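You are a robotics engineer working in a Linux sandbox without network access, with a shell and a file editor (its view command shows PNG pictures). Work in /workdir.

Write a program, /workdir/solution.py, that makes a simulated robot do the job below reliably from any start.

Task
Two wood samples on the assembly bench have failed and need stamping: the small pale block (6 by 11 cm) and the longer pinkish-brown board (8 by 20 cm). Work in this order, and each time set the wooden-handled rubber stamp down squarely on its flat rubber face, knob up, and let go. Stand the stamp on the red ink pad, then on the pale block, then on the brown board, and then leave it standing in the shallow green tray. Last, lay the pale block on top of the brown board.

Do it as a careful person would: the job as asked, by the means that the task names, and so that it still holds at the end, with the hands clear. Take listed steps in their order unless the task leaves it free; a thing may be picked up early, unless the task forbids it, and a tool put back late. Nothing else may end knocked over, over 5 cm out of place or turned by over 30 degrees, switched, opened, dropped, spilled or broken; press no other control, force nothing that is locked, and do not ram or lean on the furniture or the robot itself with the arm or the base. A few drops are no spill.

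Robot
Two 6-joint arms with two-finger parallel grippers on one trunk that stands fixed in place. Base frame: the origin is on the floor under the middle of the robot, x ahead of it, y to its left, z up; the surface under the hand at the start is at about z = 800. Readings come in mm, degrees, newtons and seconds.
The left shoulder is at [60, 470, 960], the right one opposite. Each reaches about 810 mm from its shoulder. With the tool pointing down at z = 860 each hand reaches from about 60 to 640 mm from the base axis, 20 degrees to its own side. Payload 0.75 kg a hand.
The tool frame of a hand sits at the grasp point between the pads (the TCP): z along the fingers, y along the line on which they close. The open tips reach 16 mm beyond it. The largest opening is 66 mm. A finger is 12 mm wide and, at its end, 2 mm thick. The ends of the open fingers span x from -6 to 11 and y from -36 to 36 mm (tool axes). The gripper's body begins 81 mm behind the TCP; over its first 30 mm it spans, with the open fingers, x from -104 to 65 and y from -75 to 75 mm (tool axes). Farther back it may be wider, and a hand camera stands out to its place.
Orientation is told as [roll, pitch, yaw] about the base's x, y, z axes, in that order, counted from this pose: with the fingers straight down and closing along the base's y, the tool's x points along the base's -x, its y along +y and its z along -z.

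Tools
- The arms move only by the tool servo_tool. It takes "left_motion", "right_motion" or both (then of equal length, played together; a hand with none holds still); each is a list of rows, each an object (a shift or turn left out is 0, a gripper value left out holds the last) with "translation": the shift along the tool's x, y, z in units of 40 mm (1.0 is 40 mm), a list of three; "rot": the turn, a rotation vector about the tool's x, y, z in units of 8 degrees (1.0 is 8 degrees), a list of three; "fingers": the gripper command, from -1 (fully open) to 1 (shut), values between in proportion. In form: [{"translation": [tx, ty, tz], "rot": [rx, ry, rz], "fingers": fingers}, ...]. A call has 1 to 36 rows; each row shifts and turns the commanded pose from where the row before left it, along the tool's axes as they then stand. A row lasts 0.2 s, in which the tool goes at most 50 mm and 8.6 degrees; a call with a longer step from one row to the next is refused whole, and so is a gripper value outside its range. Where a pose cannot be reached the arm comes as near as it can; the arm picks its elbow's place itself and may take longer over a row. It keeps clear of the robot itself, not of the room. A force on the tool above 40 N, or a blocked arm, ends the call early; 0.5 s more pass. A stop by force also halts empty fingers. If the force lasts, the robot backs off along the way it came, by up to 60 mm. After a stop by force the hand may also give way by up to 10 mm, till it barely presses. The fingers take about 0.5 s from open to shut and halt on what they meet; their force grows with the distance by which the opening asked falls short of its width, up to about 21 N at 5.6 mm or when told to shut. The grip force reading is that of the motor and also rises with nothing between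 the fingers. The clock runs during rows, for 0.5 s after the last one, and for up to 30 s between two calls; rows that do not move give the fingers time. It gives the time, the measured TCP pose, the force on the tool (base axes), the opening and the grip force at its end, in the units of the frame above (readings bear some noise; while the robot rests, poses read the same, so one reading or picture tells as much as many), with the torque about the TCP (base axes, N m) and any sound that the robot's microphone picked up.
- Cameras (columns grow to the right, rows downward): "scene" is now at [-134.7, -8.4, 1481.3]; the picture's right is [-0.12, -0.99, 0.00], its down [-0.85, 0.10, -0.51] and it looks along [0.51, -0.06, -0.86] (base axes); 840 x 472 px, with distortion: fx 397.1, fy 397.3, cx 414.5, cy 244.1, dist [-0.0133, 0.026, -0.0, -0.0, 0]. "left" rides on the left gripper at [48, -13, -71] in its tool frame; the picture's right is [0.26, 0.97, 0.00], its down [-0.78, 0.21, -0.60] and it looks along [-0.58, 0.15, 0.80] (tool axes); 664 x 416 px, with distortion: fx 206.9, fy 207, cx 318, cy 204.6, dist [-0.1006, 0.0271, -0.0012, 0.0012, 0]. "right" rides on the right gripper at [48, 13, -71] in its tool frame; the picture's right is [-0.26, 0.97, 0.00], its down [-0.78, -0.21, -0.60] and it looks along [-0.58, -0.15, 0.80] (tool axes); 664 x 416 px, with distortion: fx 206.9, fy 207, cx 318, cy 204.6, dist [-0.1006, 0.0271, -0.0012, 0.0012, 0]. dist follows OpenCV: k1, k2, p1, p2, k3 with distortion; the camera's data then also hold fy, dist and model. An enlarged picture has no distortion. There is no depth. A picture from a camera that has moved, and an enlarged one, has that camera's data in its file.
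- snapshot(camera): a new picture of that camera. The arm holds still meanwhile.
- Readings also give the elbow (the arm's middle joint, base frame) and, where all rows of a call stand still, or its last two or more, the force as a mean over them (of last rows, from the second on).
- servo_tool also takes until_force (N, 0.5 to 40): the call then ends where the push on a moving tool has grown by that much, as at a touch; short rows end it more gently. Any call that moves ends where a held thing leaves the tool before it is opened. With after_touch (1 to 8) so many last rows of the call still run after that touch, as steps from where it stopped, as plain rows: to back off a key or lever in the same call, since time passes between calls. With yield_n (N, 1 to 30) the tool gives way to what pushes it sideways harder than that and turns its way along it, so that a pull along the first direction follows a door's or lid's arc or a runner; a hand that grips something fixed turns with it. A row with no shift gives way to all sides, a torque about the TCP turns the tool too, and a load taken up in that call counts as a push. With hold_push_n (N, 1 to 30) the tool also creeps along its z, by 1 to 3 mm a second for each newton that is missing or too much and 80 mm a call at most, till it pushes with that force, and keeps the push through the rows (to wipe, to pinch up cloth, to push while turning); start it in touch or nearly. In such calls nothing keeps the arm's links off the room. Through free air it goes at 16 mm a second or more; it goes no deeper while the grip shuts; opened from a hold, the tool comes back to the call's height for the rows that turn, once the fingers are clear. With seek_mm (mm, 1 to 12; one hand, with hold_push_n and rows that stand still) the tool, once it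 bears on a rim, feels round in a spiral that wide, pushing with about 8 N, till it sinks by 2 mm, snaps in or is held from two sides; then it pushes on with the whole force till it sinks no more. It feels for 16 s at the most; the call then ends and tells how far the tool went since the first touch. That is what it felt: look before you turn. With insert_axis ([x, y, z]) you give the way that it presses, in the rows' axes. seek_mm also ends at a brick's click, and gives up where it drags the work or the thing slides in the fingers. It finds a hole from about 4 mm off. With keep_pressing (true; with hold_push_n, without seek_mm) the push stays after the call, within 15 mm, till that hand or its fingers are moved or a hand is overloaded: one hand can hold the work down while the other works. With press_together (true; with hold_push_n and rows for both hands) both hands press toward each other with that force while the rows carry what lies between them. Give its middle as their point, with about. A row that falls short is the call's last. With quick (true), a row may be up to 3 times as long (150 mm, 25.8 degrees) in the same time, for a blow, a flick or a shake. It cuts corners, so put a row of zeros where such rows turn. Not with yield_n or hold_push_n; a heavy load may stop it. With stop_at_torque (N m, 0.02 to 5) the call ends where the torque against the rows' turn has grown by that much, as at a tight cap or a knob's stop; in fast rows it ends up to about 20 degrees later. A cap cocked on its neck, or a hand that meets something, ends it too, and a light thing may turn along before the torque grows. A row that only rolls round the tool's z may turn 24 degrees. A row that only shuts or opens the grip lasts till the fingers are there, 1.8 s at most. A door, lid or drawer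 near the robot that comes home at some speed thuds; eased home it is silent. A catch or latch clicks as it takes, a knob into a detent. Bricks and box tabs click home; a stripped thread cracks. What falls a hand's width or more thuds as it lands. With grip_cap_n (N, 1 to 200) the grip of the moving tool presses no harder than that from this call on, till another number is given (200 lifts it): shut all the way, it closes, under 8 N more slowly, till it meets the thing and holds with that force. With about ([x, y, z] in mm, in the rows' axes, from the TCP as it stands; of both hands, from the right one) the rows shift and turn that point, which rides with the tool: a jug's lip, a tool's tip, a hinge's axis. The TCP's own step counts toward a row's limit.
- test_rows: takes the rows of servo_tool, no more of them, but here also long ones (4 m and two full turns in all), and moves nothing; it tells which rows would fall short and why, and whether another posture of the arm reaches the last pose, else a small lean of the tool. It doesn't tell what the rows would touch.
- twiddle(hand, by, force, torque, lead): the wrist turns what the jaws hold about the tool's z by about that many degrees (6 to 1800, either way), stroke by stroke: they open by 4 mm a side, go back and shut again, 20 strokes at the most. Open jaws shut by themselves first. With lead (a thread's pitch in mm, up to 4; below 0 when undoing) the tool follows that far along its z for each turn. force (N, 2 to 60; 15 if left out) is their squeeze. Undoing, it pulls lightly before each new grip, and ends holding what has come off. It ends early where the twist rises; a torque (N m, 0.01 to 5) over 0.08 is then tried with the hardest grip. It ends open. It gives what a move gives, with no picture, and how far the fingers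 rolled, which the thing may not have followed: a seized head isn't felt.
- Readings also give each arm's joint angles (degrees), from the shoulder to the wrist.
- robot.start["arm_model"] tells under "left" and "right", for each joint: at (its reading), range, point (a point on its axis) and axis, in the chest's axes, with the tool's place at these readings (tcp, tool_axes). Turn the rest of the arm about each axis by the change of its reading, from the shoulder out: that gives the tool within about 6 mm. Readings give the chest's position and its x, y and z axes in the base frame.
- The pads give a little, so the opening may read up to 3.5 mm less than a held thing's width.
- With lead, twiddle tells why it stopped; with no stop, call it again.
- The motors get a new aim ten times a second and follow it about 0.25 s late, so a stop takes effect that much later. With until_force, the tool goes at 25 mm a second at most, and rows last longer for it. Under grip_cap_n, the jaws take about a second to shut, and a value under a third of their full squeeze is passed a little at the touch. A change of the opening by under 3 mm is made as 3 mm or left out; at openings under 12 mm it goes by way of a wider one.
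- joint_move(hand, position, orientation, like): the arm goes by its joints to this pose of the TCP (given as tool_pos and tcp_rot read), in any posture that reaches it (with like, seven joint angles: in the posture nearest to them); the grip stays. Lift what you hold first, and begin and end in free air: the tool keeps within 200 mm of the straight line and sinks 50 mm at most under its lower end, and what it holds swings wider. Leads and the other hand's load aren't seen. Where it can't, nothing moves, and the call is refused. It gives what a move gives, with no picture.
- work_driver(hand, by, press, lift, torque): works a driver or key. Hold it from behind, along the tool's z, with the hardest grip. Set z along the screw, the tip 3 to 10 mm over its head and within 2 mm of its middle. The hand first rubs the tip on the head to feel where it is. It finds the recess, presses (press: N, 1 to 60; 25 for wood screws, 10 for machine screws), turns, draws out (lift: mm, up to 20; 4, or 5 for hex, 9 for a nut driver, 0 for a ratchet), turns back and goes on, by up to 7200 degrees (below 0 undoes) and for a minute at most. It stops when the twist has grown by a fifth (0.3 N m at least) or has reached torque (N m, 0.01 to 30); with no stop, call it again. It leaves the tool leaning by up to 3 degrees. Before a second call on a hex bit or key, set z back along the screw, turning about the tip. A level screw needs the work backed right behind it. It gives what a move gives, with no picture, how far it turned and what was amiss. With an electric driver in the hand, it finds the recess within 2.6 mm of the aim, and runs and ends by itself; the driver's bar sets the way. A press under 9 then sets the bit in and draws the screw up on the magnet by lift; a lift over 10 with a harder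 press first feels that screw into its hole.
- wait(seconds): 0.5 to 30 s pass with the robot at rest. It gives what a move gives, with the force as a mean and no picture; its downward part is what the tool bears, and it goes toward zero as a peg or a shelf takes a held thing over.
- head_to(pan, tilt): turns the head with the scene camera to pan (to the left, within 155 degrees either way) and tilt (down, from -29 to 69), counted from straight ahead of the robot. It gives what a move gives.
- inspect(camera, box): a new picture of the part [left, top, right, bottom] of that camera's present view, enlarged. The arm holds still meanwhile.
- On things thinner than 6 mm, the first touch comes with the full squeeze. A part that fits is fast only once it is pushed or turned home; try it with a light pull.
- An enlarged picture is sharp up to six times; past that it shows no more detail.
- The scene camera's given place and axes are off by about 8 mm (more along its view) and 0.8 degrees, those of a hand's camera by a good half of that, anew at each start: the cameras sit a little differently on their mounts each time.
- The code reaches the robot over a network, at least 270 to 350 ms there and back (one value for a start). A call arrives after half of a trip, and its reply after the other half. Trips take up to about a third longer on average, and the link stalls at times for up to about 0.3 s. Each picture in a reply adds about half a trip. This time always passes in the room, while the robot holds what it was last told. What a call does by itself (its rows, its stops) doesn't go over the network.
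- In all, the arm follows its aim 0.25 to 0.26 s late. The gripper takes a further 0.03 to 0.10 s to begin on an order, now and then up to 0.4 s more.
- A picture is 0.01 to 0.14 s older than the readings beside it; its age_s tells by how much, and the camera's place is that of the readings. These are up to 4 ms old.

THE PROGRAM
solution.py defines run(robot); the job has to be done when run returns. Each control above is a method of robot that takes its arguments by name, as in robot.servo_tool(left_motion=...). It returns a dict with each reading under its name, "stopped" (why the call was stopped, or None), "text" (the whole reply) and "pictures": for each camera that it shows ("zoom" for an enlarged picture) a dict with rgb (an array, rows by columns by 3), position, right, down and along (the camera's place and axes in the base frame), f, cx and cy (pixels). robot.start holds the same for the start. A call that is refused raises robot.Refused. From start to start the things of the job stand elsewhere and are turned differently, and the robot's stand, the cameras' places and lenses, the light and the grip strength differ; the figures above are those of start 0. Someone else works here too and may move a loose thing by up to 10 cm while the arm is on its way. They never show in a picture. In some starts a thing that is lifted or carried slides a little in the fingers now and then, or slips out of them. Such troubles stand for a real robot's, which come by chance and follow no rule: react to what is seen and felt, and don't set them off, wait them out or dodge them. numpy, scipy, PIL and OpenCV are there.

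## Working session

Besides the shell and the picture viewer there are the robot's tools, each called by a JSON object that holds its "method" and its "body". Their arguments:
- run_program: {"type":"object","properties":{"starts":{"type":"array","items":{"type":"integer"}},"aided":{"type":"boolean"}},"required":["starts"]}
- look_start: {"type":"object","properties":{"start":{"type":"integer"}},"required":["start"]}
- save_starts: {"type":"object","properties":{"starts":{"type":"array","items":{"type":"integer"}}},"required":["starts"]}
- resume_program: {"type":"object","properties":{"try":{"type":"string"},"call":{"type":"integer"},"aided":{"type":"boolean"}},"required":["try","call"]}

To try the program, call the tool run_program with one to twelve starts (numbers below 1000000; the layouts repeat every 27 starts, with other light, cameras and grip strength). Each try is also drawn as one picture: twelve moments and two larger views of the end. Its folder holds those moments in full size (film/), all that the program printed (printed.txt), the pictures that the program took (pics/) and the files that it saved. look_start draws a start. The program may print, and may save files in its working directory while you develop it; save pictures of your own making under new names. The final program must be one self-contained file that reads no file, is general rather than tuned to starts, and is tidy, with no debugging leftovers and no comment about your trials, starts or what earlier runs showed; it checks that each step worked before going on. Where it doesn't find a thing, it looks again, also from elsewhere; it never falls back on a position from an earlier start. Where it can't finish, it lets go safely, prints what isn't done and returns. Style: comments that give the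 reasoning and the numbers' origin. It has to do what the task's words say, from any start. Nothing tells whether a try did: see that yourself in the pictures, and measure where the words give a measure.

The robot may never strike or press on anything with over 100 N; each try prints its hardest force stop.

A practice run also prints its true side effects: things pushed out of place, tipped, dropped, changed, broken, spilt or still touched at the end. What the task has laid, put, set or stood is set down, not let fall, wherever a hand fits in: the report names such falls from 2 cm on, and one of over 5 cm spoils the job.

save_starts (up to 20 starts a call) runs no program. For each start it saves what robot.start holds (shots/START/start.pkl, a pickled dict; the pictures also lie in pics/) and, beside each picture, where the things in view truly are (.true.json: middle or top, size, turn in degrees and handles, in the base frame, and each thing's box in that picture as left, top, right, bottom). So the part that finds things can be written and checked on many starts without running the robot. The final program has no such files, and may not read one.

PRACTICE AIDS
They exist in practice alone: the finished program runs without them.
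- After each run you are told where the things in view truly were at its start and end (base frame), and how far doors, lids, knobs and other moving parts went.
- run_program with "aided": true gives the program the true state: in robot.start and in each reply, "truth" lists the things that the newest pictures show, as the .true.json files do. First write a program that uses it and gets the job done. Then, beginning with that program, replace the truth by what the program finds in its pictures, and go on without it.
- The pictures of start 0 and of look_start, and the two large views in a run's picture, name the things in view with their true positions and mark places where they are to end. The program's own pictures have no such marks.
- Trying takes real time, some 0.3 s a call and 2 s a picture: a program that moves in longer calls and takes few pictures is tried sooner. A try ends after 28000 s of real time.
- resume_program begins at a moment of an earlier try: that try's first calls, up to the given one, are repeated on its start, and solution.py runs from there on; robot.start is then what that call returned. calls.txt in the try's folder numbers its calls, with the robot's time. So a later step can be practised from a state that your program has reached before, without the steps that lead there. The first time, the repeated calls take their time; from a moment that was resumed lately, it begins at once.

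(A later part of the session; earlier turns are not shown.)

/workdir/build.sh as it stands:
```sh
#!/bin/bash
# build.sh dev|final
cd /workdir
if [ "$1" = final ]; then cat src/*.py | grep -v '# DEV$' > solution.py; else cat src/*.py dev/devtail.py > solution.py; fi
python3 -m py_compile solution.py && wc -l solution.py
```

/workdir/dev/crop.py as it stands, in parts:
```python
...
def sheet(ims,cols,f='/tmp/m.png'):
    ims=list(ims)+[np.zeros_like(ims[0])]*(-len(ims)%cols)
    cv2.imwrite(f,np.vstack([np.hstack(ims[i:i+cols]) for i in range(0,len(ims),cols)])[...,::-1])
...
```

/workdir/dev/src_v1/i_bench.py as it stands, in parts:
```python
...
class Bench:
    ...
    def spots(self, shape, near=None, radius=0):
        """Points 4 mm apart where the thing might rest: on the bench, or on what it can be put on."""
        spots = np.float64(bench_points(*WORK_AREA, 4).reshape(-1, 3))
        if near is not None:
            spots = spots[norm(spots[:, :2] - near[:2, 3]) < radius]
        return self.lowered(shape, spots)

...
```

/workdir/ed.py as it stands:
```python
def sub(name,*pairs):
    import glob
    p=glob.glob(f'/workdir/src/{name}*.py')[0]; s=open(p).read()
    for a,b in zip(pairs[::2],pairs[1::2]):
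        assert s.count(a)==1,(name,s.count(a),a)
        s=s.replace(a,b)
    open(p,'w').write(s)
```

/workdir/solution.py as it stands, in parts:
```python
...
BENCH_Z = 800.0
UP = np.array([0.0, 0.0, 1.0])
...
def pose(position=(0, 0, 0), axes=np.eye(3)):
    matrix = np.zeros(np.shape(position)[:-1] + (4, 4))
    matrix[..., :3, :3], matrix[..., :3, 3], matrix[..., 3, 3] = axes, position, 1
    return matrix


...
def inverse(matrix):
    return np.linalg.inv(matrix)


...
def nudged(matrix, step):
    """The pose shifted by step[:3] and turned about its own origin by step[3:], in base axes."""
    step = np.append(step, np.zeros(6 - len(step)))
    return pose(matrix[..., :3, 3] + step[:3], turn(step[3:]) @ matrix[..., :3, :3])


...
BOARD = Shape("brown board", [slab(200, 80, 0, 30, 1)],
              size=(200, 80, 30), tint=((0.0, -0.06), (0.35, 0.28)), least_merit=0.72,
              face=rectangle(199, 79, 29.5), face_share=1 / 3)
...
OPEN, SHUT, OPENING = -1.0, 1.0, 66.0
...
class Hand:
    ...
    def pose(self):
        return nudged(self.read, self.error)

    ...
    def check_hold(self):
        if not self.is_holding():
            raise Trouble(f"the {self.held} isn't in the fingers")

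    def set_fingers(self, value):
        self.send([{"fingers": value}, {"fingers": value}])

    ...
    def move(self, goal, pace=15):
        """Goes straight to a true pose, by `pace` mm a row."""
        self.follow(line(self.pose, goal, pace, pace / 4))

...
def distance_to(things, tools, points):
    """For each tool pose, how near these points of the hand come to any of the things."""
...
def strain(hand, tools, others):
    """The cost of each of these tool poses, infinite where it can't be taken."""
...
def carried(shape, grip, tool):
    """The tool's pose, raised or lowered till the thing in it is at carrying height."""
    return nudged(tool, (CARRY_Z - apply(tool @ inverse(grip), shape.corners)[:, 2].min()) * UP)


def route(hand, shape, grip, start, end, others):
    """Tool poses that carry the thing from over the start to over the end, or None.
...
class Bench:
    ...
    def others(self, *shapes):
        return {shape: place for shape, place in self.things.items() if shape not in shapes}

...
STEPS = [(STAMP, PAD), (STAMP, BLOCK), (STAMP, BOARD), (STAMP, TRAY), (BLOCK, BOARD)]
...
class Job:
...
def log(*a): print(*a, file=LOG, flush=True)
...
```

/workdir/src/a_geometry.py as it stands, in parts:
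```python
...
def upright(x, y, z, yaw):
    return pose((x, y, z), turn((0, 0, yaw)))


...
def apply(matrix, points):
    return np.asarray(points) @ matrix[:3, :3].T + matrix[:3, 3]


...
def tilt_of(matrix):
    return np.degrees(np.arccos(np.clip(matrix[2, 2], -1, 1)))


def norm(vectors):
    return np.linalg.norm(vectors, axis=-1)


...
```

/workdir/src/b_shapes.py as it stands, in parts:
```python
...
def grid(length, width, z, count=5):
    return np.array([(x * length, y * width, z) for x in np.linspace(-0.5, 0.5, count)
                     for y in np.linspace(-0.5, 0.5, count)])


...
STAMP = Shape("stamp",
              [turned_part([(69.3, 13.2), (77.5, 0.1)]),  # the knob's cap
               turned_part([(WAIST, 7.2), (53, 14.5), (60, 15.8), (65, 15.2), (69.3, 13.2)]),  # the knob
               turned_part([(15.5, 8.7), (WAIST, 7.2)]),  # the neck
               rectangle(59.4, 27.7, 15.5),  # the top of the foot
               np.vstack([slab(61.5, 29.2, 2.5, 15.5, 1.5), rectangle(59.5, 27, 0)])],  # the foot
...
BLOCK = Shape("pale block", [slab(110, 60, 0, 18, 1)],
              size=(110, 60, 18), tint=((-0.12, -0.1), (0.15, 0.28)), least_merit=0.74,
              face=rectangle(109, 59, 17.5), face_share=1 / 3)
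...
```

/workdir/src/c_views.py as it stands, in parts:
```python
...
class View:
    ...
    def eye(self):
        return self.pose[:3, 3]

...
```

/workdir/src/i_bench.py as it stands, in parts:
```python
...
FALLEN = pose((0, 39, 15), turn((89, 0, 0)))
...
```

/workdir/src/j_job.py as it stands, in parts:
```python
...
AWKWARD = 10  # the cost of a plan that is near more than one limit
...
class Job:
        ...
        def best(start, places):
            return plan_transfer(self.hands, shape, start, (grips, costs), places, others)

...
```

```bash
cd /workdir && python3 - <<'EOF'
from ed import sub
sub('i_','''        where = self.things[shape]
        rest = FALLEN if shape is STAMP and tilt_of(where) > 45 else np.eye(4)
''','''        where = self.things[shape]
''','''        foot = grid(*np.ptp(apply(rest, shape.corners)[:, :2], axis=0) + 30, 0, 9)
        for spot, yaw in itertools.product(spots[np.argsort(norm(spots - where[:3, 3]))], range(0, 360, 30)):
            place = upright(*spot, yaw)
''','''        spots = spots[np.argsort(norm(spots - where[:3, 3]))]
        rests = [FALLEN, np.eye(4)] if has_fallen(where) else [np.eye(4)]
        for spot, rest, yaw in itertools.product(spots, rests, range(0, 360, 30)):
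            place = upright(*spot, yaw)
            foot = grid(*np.ptp(apply(rest, shape.corners)[:, :2], axis=0) + 30, 0, 9)
''','''def top_of(''','''def has_fallen(place):
    return tilt_of(place) > 60


def top_of(''')
sub('j_','''        # An inked stamp would mark the bench, so it is stood there only if nothing else helps.
        if not direct or (direct.cost > AWKWARD and (shape is BLOCK or tilt_of(where) > 45)):
''','''        # An inked stamp would mark the bench, so standing it there is a last resort.
        if not direct or (direct.cost > AWKWARD and (shape is BLOCK or has_fallen(where))):
''','''                first = best(where, (place[None], np.zeros(1)))
''','''                marks = shape is STAMP and not has_fallen(place)
                first = best(where, (place[None], np.array([AWKWARD * marks])))
''')
print('ok')
EOF
cd dev; export OMP_NUM_THREADS=1 OPENBLAS_NUM_THREADS=1; for m in fallen; do echo $m; (timeout 500 python3 pl2.py $m 0 > /tmp/a.txt & timeout 500 python3 pl2.py $m 1 > /tmp/b.txt; wait); sort -n /tmp/a.txt /tmp/b.txt | grep -E 'NONE|LOOP|^5 '; done
```

```text
ok
fallen
1 NONE(431 207 knob -38) | l6 | l8 | l7>l5 | l5 | l5 6s
5 l16>l3 | l9>r16 | l10>r16 | r18 | l15>r17 | l14>r16 44s
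6 NONE(306 159 knob 41) | l8 | l8 | l8 | l7>l7 | l9 6s
10 NONE(425 169 knob 6) | l21>l4 | NONE(383 192 knob -84) | l22>l4 | NONE(375 201 knob -66) | NONE(427 162 knob -102) 16s
15 l13 | l9>l13 | l6>l13 | l11>l13 | NONE(449 52 knob 19) | l13>l13 45s
19 NONE(399 15 knob 0) | NONE(394 12 knob -38) | NONE(420 27 knob -34) | NONE(472 -8 knob 32) | NONE(399 16 knob -57) | r10>r9 8s
20 r9>r9 | r10>r9 | NONE(517 -72 knob -94) | r6>r9 | l17>r8>r9 | r12>r12 24s
24 NONE(458 31 knob -40) | r12 | r10 | r13>r10 | r13>r10 | NONE(428 8 knob -46) 11s
26 NONE(492 193 knob -76) | l8 | l6>l6 | l7 | l5>l7 | l9 13s
```

```bash
cd /workdir && cat > dev/hook_topple.py <<'EOF'

# test hook: topple the stamp in the first carry, and drop the block over the board's edge
_carry, DONE = Job.carry, set()
def carry(self, hand, place):
    seed = int(abs(self.robot.start["left_tool_pos"][0]) * 10)
    if "topple" not in DONE:
        DONE.add("topple")
        P = hand.pose @ inverse(hand.grip)
        options = [nudged(hand.pose, (0, 0, 0, 0, 0, z)) for z in (0, 30, -30, 60, -60)]
        options = [nudged(t, np.append([0, 0, 0], a * (t @ inverse(hand.grip))[:3, 0])) for t in options for a in (48, -48)]
        options = [nudged(carried(hand.held, hand.grip, t), -32 * UP) for t in options]
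        costs = strain(hand, np.array(options), self.bench.others(STAMP)) + np.random.default_rng(seed).uniform(0, 8, len(options))
        if np.isfinite(costs.min()):
            hand.move(options[costs.argmin()], 10); hand.set_fingers(OPEN); log("HOOK topple"); hand.check_hold()
    if hand.held is BLOCK and "lean" not in DONE and place[2, 3] > BENCH_Z + 20:
        DONE.add("lean")
        B = self.bench.things[BOARD]
        shifts = [(0, 49, 0), (0, -49, 0), (112, 0, 0), (-112, 0, 0)]
        for s in shifts if seed % 2 else shifts[::-1]:
            P = pose(apply(B, s) + 30 * UP, place[:3, :3]); foot = grid(130, 80, -25, 9)
            if P[0, 3] > 280 and distance_to(self.bench.others(BLOCK, BOARD), P[None], foot)[0] > 5 and route(hand, BLOCK, hand.grip, hand.pose, P @ hand.grip, self.bench.others(BLOCK)) is not None:
                _carry(self, hand, P); hand.set_fingers(OPEN); log("HOOK lean", s); hand.check_hold()
    _carry(self, hand, place)
Job.carry = carry
STEPS[:] = [STEPS[0], STEPS[3], STEPS[4]]
EOF
./build.sh dev && cat dev/hook_topple.py >> solution.py && python3 -m py_compile solution.py
```

```text
1489 solution.py
```

{"method": "run_program", "body": {"starts": [108,110,111,112]}}

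```text
start 108: the program ran to its end; ended at 924 s after 377 calls; force stops 1, the hardest at 44 N; side effects: none; picture: runs/014_start108/film.png
truly, at the start (base frame, mm): rubber stamp middle [442.0, -92.0, 839.0], turned 95.0 degrees; ink pad top [581.0, -81.0, 814.0], turned 2.0 degrees; ash test piece middle [333.0, 106.0, 809.0], turned -125.0 degrees; walnut sample board middle [293.0, -185.0, 815.0], turned -90.0 degrees; kit tray top [494.0, -225.0, 804.0], turned 91.0 degrees; kit tray middle [494.0, -225.0, 815.0], turned 91.0 degrees; ink pad middle [580.0, -45.0, 808.0], turned 2.0 degrees; stool leg middle [500.0, -470.0, 814.0], turned -90.0 degrees; stool leg middle [550.0, -470.0, 814.0], turned -90.0 degrees; palm sander run button middle [738.0, 90.0, 900.0], slid to -0.0 (shut 0.0, open 5.0); moisture meter power button middle [570.0, 348.0, 836.0], slid to -0.0 (shut 0.0, open 5.0); stool leg middle [600.0, -470.0, 814.0], turned -90.0 degrees; moisture meter middle [570.0, 370.0, 814.0], turned 0.0 degrees; sander battery middle [780.0, 90.0, 934.0], turned -90.0 degrees
truly, at the end (base frame, mm): rubber stamp middle [493.0, -223.0, 843.0], turned -89.0 degrees; ink pad top [581.0, -81.0, 814.0], turned 2.0 degrees; ash test piece middle [369.0, -185.0, 830.0], turned 89.0 degrees; walnut sample board middle [293.0, -185.0, 815.0], turned -90.0 degrees; kit tray top [494.0, -226.0, 804.0], turned 91.0 degrees; stool leg middle [500.0, -470.0, 814.0], turned -90.0 degrees; carpenter pencil middle [475.0, 577.0, 803.0], turned -92.0 degrees; stool leg middle [551.0, -469.0, 814.0], turned -90.0 degrees; clamps drawer middle [390.0, -435.0, 668.0], slid to 0.0 (shut 0.0, open 312.0); kit tray middle [494.0, -226.0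, 815.0], turned 91.0 degrees
truly, parts that move: palm sander run button slides from 0 (shut) to 5 (open) mm: -0 at the start, -0 to -0 on the way, -0 at the end; moisture meter power button slides from 0 (shut) to 5 (open) mm: -0 at the start, -0 to -0 on the way, -0 at the end; clamps drawer slides from 0 (shut) to 312 (open) mm: 0 at the start, 0 to 0 on the way, 0 at the end; abrasives drawer slides from 0 (shut) to 312 (open) mm: 0 at the start, 0 to 0 on the way, 0 at the end; palm sander pad turns from 0 (shut) to 360 (open) degrees: 0 at the start, 0 to 0 on the way, 0 at the end; cordless driver direction slider slides from 0 (shut) to 12 (open) mm: -0 at the start, -0 to -0 on the way, -0 at the end; cordless driver trigger slides from 0 (shut) to 5 (open) mm: -0 at the start, -0 to -0 on the way, -0 at the end; bits drawer slides from 0 (shut) to 312 (open) mm: 0 at the start, 0 to 0 on the way, 0 at the end
stamp to ink pad: the stamp isn't in the fingers
pale block to brown board: the pale block isn't in the fingers
pale block to brown board: the right arm stopped: stopped in row 2 (right hand): the force on the tool passed its limit at 44 N (the readings are from after the stop); the commanded pose is now the measured one
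pale block to brown board: no hand can bring the pale block to the brown board
pale block to brown board: no hand can bring the pale block to the brown board
pale block to brown board: no hand can bring the pale block to the brown board
pale block to brown board: no hand can bring the pale block to the brown board
Not done: pale block on brown board

start 110: the program ran to its end; ended at 214 s after 93 calls; force stops 0; side effects: qc stamp tipped; rubber stamp was let fall 3 cm into its place; picture: runs/014_start110/film.png
truly, at the start (base frame, mm): rubber stamp middle [481.0, 106.0, 839.0], turned -149.0 degrees; ink pad top [534.0, -22.0, 814.0], turned -86.0 degrees; ash test piece middle [293.0, 123.0, 809.0], turned 121.0 degrees; walnut sample board middle [372.0, -38.0, 815.0], turned -151.0 degrees; kit tray top [373.0, -198.0, 804.0], turned 177.0 degrees; kit tray middle [373.0, -198.0, 815.0], turned 177.0 degrees; ink pad middle [570.0, -20.0, 808.0], turned -86.0 degrees; carpenter pencil middle [475.0, 677.0, 803.0], turned -92.0 degrees; stool leg middle [500.0, -370.0, 814.0], turned -90.0 degrees; stool leg middle [550.0, -370.0, 814.0], turned -90.0 degrees; bits drawer middle [390.0, 725.0, 668.0], slid to 0.0 (shut 0.0, open 312.0); stool leg middle [600.0, -370.0, 814.0], turned -90.0 degrees; moisture meter power button middle [570.0, 470.0, 836.0], slid to -0.0 (shut 0.0, open 5.0); moisture meter middle [570.0, 492.0, 814.0], turned 0.0 degrees; beech dowel middle [670.0, 710.0, 805.0], turned -80.0 degrees
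truly, at the end (base frame, mm): rubber stamp middle [438.0, 77.0, 816.0], turned -60.0 degrees; ink pad top [534.0, -22.0, 814.0], turned -86.0 degrees; ash test piece middle [293.0, 123.0, 809.0], turned 121.0 degrees; walnut sample board middle [372.0, -38.0, 815.0], turned -151.0 degrees; kit tray top [373.0, -198.0, 804.0], turned 177.0 degrees; stool leg middle [500.0, -370.0, 814.0], turned -90.0 degrees; kit tray middle [373.0, -198.0, 815.0], turned 177.0 degrees; carpenter pencil middle [475.0, 677.0, 803.0], turned -92.0 degrees; moisture meter power button middle [570.0, 470.0, 836.0], slid to -0.0 (shut 0.0, open 5.0); stool leg middle [550.0, -370.0, 814.0], turned -90.0 degrees
truly, parts that move: bits drawer slides from 0 (shut) to 312 (open) mm: 0 at the start, 0 to 0 on the way, 0 at the end; moisture meter power button slides from 0 (shut) to 5 (open) mm: -0 at the start, -0 to -0 on the way, -0 at the end; abrasives drawer slides from 0 (shut) to 312 (open) mm: 0 at the start, 0 to 0 on the way, 0 at the end; palm sander run button slides from 0 (shut) to 5 (open) mm: -0 at the start, -0 to -0 on the way, -0 at the end; cordless driver trigger slides from 0 (shut) to 5 (open) mm: -0 at the start, -0 to -0 on the way, -0 at the end; palm sander pad turns from 0 (shut) to 360 (open) degrees: 0 at the start, 0 to 0 on the way, 0 at the end; cordless driver direction slider slides from 0 (shut) to 12 (open) mm: -0 at the start, -0 to -0 on the way, -0 at the end; clamps drawer slides from 0 (shut) to 312 (open) mm: 0 at the start, 0 to 0 on the way, 0 at the end
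stamp to ink pad: the stamp isn't in the fingers
stamp to ink pad: the stamp isn't where it was
stamp to ink pad: the left arm stopped: stopped in row 5 (left hand): the held thing left the tool; the commanded pose is now the measured one
stamp to ink pad: no hand can bring the stamp to the ink pad
stamp to ink pad: no hand can bring the stamp to the ink pad
stamp to ink pad: no hand can bring the stamp to the ink pad
Not done: stamp on ink pad
Not done: stamp on green tray
Not done: pale block on brown board

start 111: the program ran to its end; ended at 447 s after 221 calls; force stops 0; side effects: none; picture: runs/014_start111/film.png
truly, at the start (base frame, mm): rubber stamp middle [425.0, 178.0, 839.0], turned -166.0 degrees; ink pad top [654.0, 200.0, 814.0], turned 83.0 degrees; ash test piece middle [284.0, 222.0, 809.0], turned 80.0 degrees; walnut sample board middle [379.0, 47.0, 815.0], turned -177.0 degrees; kit tray top [499.0, -126.0, 804.0], turned -7.0 degrees; kit tray middle [499.0, -126.0, 815.0], turned -7.0 degrees; carpenter pencil middle [475.0, 527.0, 803.0], turned -92.0 degrees; moisture meter power button middle [570.0, 621.0, 836.0], slid to -0.0 (shut 0.0, open 5.0); ink pad middle [618.0, 205.0, 808.0], turned 83.0 degrees; moisture meter middle [570.0, 643.0, 814.0], turned 0.0 degrees; beech dowel middle [670.0, 560.0, 805.0], turned -80.0 degrees; palm sander run button middle [738.0, 40.0, 900.0], slid to -0.0 (shut 0.0, open 5.0); thickness gauge lifting lever middle [805.0, 500.0, 1017.0], turned to -0.0 degrees (shut 0.0, open 35.0); bits drawer middle [390.0, 575.0, 668.0], slid to 0.0 (shut 0.0, open 312.0); cordless driver trigger middle [797.0, 210.0, 948.0], slid to -0.0 (shut 0.0, open 5.0); thickness gauge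 power button middle [777.0, 580.0, 955.0], slid to -0.0 (shut 0.0, open 5.0)
truly, at the end (base frame, mm): rubber stamp middle [469.0, -125.0, 843.0], turned -156.0 degrees; ink pad top [654.0, 200.0, 814.0], turned 83.0 degrees; ash test piece middle [390.0, -24.0, 823.0], turned -178.0 degrees; walnut sample board middle [379.0, 47.0, 815.0], turned -177.0 degrees; carpenter pencil middle [475.0, 527.0, 803.0], turned -92.0 degrees; stool leg middle [500.0, -520.0, 814.0], turned -90.0 degrees; stool leg middle [550.0, -520.0, 814.0], turned -90.0 degrees; clamps drawer middle [390.0, -485.0, 668.0], slid to 0.0 (shut 0.0, open 312.0)
truly, parts that move: moisture meter power button slides from 0 (shut) to 5 (open) mm: -0 at the start, -0 to -0 on the way, -0 at the end; palm sander run button slides from 0 (shut) to 5 (open) mm: -0 at the start, -0 to -0 on the way, -0 at the end; thickness gauge lifting lever turns from 0 (shut) to 35 (open) degrees: -0 at the start, -0 to -0 on the way, -0 at the end; bits drawer slides from 0 (shut) to 312 (open) mm: 0 at the start, 0 to 0 on the way, 0 at the end; cordless driver trigger slides from 0 (shut) to 5 (open) mm: -0 at the start, -0 to -0 on the way, -0 at the end; thickness gauge power button slides from 0 (shut) to 5 (open) mm: -0 at the start, -0 to -0 on the way, -0 at the end; clamps drawer slides from 0 (shut) to 312 (open) mm: 0 at the start, 0 to 0 on the way, 0 at the end; abrasives drawer slides from 0 (shut) to 312 (open) mm: 0 at the start, 0 to 0 on the way, 0 at the end
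stamp to ink pad: the stamp isn't in the fingers
pale block to brown board: the pale block isn't in the fingers
pale block to brown board: no hand can bring the pale block to the brown board
pale block to brown board: no hand can bring the pale block to the brown board
pale block to brown board: no hand can bring the pale block to the brown board
pale block to brown board: no hand can bring the pale block to the brown board
pale block to brown board: no hand can bring the pale block to the brown board
Not done: pale block on brown board

start 112: the program ran to its end; ended at 123 s after 74 calls; force stops 0; side effects: qc stamp tipped; picture: runs/014_start112/film.png
truly, at the start (base frame, mm): rubber stamp middle [383.0, -21.0, 839.0], turned 154.0 degrees; ink pad top [543.0, -45.0, 814.0], turned -110.0 degrees; ash test piece middle [266.0, 75.0, 809.0], turned -72.0 degrees; walnut sample board middle [258.0, -192.0, 815.0], turned -97.0 degrees; kit tray top [405.0, -258.0, 804.0], turned -85.0 degrees; ink pad middle [577.0, -57.0, 808.0], turned -110.0 degrees; kit tray middle [405.0, -258.0, 815.0], turned -85.0 degrees; stool leg middle [500.0, -470.0, 814.0], turned -90.0 degrees; stool leg middle [550.0, -470.0, 814.0], turned -90.0 degrees; palm sander run button middle [738.0, 90.0, 900.0], slid to -0.0 (shut 0.0, open 5.0); stool leg middle [600.0, -470.0, 814.0], turned -90.0 degrees; sander battery middle [780.0, 90.0, 934.0], turned -90.0 degrees; moisture meter power button middle [570.0, 394.0, 836.0], slid to -0.0 (shut 0.0, open 5.0)
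truly, at the end (base frame, mm): rubber stamp middle [458.0, 19.0, 816.0], turned 100.0 degrees; ink pad top [543.0, -45.0, 814.0], turned -110.0 degrees; ash test piece middle [266.0, 75.0, 809.0], turned -72.0 degrees; walnut sample board middle [258.0, -192.0, 815.0], turned -97.0 degrees; kit tray top [405.0, -258.0, 804.0], turned -85.0 degrees; stool leg middle [500.0, -470.0, 814.0], turned -90.0 degrees; kit tray middle [405.0, -258.0, 815.0], turned -85.0 degrees; carpenter pencil middle [475.0, 577.0, 803.0], turned -92.0 degrees; stool leg middle [550.0, -470.0, 814.0], turned -90.0 degrees; moisture meter power button middle [570.0, 394.0, 836.0], slid to -0.0 (shut 0.0, open 5.0); clamps drawer middle [390.0, -435.0, 668.0], slid to 0.0 (shut 0.0, open 312.0); moisture meter middle [570.0, 416.0, 814.0], turned 0.0 degrees
truly, parts that move: palm sander run button slides from 0 (shut) to 5 (open) mm: -0 at the start, -0 to -0 on the way, -0 at the end; moisture meter power button slides from 0 (shut) to 5 (open) mm: -0 at the start, -0 to -0 on the way, -0 at the end; clamps drawer slides from 0 (shut) to 312 (open) mm: 0 at the start, 0 to 0 on the way, 0 at the end; abrasives drawer slides from 0 (shut) to 312 (open) mm: 0 at the start, 0 to 0 on the way, 0 at the end; palm sander pad turns from 0 (shut) to 360 (open) degrees: 0 at the start, 0 to 0 on the way, 0 at the end
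stamp to ink pad: the stamp isn't in the fingers
stamp to ink pad: the stamp isn't where it was
stamp to ink pad: no hand can bring the stamp to the ink pad
stamp to ink pad: no hand can bring the stamp to the ink pad
stamp to ink pad: no hand can bring the stamp to the ink pad
stamp to ink pad: no hand can bring the stamp to the ink pad
Not done: stamp on ink pad
Not done: stamp on green tray
Not done: pale block on brown board
```

```bash
cd /workdir; for s in 110 112; do echo == $s; awk '/HOOK topple/{f=1} f' runs/014_start$s/log.txt | grep -vE '^ +(move|lower|look|FORCE)|^survey (pale|brown|ink|green)|^room' | cut -c1-150 | head -32; done
```

```text
== 110
HOOK topple
TROUBLE the stamp isn't in the fingers
survey stamp (455.5 100.8 796.0 yaw 87.3 tilt 75.9) 0.75 1.00
  dump 6
plan stamp None left 19.6 (509.2 98.4 817.1 yaw -2.7 tilt 175.9) (455.5 118.9 823.4 yaw 90.0 tilt 171.0)
  sight stamp [-6.3 -1.6 12.4 -3.9  4.4  0.3] 0.61 1.00
  dump 7
survey stamp (447.9 99.7 815.1 yaw 87.9 tilt 89.4) 0.78 1.00
TROUBLE the stamp isn't where it was
survey stamp (448.1 99.6 815.0 yaw 87.9 tilt 89.0) 0.58 1.00
  dump 8
survey stamp (447.8 99.1 815.2 yaw 88.1 tilt 89.1) 0.90 0.42
  dump 9
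survey stamp (558.0 -295.5 827.7 yaw 105.1 tilt 90.2) 0.59 1.00
  dump 10
survey stamp (448.4 98.6 809.7 yaw 88.3 tilt 86.0) 0.90 1.00
  dump 11
plan stamp None left 10.4 (508.4 96.9 821.3 yaw 178.5 tilt 166.0) (448.7 150.8 823.5 yaw -150.0 tilt 169.0)
  sight stamp [-0.   1.4  1.3 -0.  -0.1 -0.6] 0.77 1.00
  dump 12
  sight stamp [ 1.1 -0.4 -1.5  0.2 -1.2  0.3] 0.85 0.96
  dump 13
  grasp miss [-0.7 -1.2  0.1]
  width 29.7
  held stamp [  5.2  -0.6 -24.9   0.5 -12.    1.8] 0.68 0.92 29.9
  dump 14
TROUBLE the left arm stopped: stopped in row 5 (left hand): the held thing left the tool; the commanded pose is now the measured one
survey stamp (479.4 93.0 815.0 yaw -59.6 tilt 89.0) 0.90 1.00
  dump 15
TROUBLE no hand can bring the stamp to the ink pad
survey stamp (479.4 93.0 815.0 yaw -59.6 tilt 89.0) 0.90 1.00
  dump 16
== 112
HOOK topple
TROUBLE the stamp isn't in the fingers
survey stamp (337.1 -27.9 815.0 yaw 99.8 tilt 89.0) 0.94 1.00
  dump 7
plan stamp None right 10.9 (396.9 -17.6 823.5 yaw -170.2 tilt 169.0) (347.9 -9.2 823.5 yaw -120.0 tilt 169.0)
  sight stamp [-4.7 -0.1 -0.8 -0.   0.2 -0.5] 0.05 0.81
  dump 8
survey stamp (412.5 5.2 815.1 yaw 106.8 tilt 92.0) 0.68 0.89
TROUBLE the stamp isn't where it was
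survey stamp (411.2 13.1 814.8 yaw 99.6 tilt 91.1) 0.93 1.00
  dump 9
TROUBLE no hand can bring the stamp to the ink pad
survey stamp (411.1 13.3 814.8 yaw 99.4 tilt 91.1) 0.98 1.00
  dump 10
TROUBLE no hand can bring the stamp to the ink pad
survey stamp (411.1 13.3 814.8 yaw 99.4 tilt 91.1) 0.94 1.00
  dump 11
TROUBLE no hand can bring the stamp to the ink pad
survey stamp (411.1 13.3 814.8 yaw 99.4 tilt 91.1) 0.84 1.00
  dump 12
TROUBLE no hand can bring the stamp to the ink pad
undone [('stamp', 'ink pad'), ('stamp', 'green tray'), ('pale block', 'brown board')]
```

```bash
cd /workdir && for s in 108 111; do echo == $s; grep -E 'HOOK|^plan' runs/014_start$s/log.txt | cut -c1-130 | head -12; awk '/HOOK lean/{f=1} f' runs/014_start$s/log.txt | grep -vE '^ +(move|look|FORCE)|^survey (stamp|ink|green)|^room' | cut -c1-150 | head -30; done
```

```text
== 108
plan stamp ink pad right 2.6 (439.9 -111.5 864.0 yaw -70.2 tilt 145.0) (578.0 -102.5 878.0 yaw -164.0 tilt 145.0)
HOOK topple
plan stamp ink pad right 2.6 (461.9 -115.6 864.0 yaw -96.6 tilt 145.0) (578.0 -102.4 878.0 yaw -134.1 tilt 145.0)
plan stamp green tray right 2.4 (580.9 -101.7 878.0 yaw -147.9 tilt 145.0) (489.3 -246.4 868.0 yaw 120.7 tilt 145.0)
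plan pale block brown board right 5.2 (331.6 86.5 822.4 yaw -125.4 tilt 150.0) (289.0 -201.0 852.4 yaw 89.6 tilt 150.0)
HOOK lean (0, -49, 0)
plan pale block brown board right 7.9 (508.3 -435.1 823.3 yaw -93.0 tilt 166.8) (288.9 -201.5 850.7 yaw -90.4 tilt 170.0)
HOOK lean (0, -49, 0)
TROUBLE the pale block isn't in the fingers
survey pale block (391.1 -204.0 800.0 yaw 90.9 tilt 0.0) 0.62 1.00
survey brown board (288.8 -202.9 800.0 yaw 89.6 tilt 0.0) 0.92 1.00
  dump 21
survey pale block (265.0 300.3 798.3 yaw 178.9 tilt 0.5) 0.51 0.85
  dump 22
survey pale block (484.4 -219.6 803.4 yaw 91.1 tilt 0.3) 0.81 0.72
  dump 23
survey pale block (470.1 301.3 799.9 yaw -0.7 tilt 0.0) 0.40 1.00
  dump 24
survey pale block (757.4 -220.1 798.2 yaw 176.3 tilt 2.2) 0.56 1.00
  dump 25
survey pale block (264.0 295.9 798.9 yaw 179.1 tilt 0.3) 0.57 1.00
  dump 26
survey pale block (215.4 -235.8 794.8 yaw 90.1 tilt 6.7) 0.67 0.91
  dump 27
survey pale block (750.1 303.0 800.1 yaw -0.9 tilt 0.2) 0.45 1.00
  dump 28
survey pale block (504.9 -436.7 802.9 yaw 88.6 tilt 9.4) 0.78 1.00
  dump 29
plan pale block brown board right 7.9 (508.3 -435.1 823.3 yaw -93.0 tilt 166.8) (288.9 -201.5 850.7 yaw -90.4 tilt 170.0)
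  sight pale block [-1.8  9.9 -5.8  0.3  0.3  0.6] 0.65 1.00
  dump 30
TROUBLE the right arm stopped: stopped in row 2 (right hand): the force on the tool passed its limit at 44 N (the readings are from after the stop); t
survey pale block (391.3 -207.7 800.0 yaw 91.4 tilt 0.0) 0.63 1.00
survey brown board (288.8 -202.8 800.0 yaw 89.6 tilt 0.0) 0.92 1.00
  dump 31
survey pale block (266.1 297.7 801.5 yaw 179.1 tilt 0.2) 0.53 0.88
  dump 32
== 111
plan stamp ink pad left 2.4 (426.8 187.2 864.0 yaw 89.1 tilt 145.0) (653.9 216.9 878.0 yaw 158.1 tilt 145.0)
HOOK topple
plan stamp ink pad left 9.1 (416.9 165.6 820.9 yaw 51.0 tilt 153.0) (648.4 210.3 878.9 yaw -168.9 tilt 118.0)
plan stamp green tray left 17.4 (651.6 209.9 879.4 yaw -169.0 tilt 124.0) (471.0 -110.0 869.4 yaw 113.6 tilt 124.0)
plan pale block brown board left 2.2 (284.2 228.5 820.7 yaw 80.6 tilt 170.0) (382.3 55.4 850.7 yaw -176.4 tilt 170.0)
HOOK lean (0, -49, 0)
HOOK lean (0, -49, 0)
TROUBLE the pale block isn't in the fingers
survey pale block (396.1 -15.4 800.0 yaw 2.2 tilt 0.0) 0.68 1.00
survey brown board (380.9 55.5 800.0 yaw 3.6 tilt 0.0) 0.96 1.00
  dump 19
survey pale block (333.1 150.9 799.3 yaw 87.6 tilt 0.1) 0.43 1.00
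  dump 20
survey pale block (760.2 -209.5 800.8 yaw 81.1 tilt 0.5) 0.53 1.00
  dump 21
survey pale block (447.6 532.6 800.8 yaw 89.1 tilt 0.6) 0.55 1.00
  dump 22
survey pale block (747.9 -233.5 798.1 yaw 178.3 tilt 1.0) 0.56 1.00
  dump 23
survey pale block (400.0 -15.5 799.3 yaw 2.2 tilt 0.4) 0.71 0.74
  dump 24
survey pale block (398.6 -14.3 805.4 yaw 2.3 tilt 0.0) 0.78 1.00
  dump 25
TROUBLE no hand can bring the pale block to the brown board
survey pale block (402.7 -15.1 800.0 yaw 2.2 tilt 0.0) 0.64 1.00
survey brown board (380.9 55.5 800.0 yaw 3.6 tilt 0.0) 0.96 1.00
  dump 26
survey pale block (733.0 204.5 798.4 yaw 84.2 tilt 1.8) 0.48 1.00
  dump 27
survey pale block (487.8 -134.8 806.7 yaw 173.4 tilt 1.5) 0.82 0.60
  dump 28
survey pale block (503.3 -101.9 804.4 yaw 173.5 tilt 0.3) 0.62 0.70
  dump 29
survey pale block (749.4 -208.9 800.7 yaw 74.0 tilt 0.3) 0.57 1.00
  dump 30
survey pale block (393.7 -11.4 813.3 yaw -177.8 tilt 28.6) 0.96 0.76
```

```bash
cd /workdir && cat > /tmp/t.py <<'EOF'
exec(open('/workdir/dev/mos.py').read())
def rd(f,box=None):
    im=cv2.imread(f'/workdir/runs/{f}.jpg')[...,::-1]
    if box: im=im[box[1]:box[1]+310,box[0]:box[0]+495]
    return cv2.resize(im,(660,414))
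sheet([rd('014_start110/d06',(560,200)),rd('014_start110/d08',(560,200)),rd('014_start110/d13'),rd('014_start110/d14'),rd('014_start110/d15',(560,200)),rd('014_start112/d09',(700,200)),rd('014_start108/d21',(1000,250)),rd('014_start108/d30'),rd('014_start111/d19',(750,250))],3)
EOF
python3 /tmp/t.py
```

```text
(no output)
```

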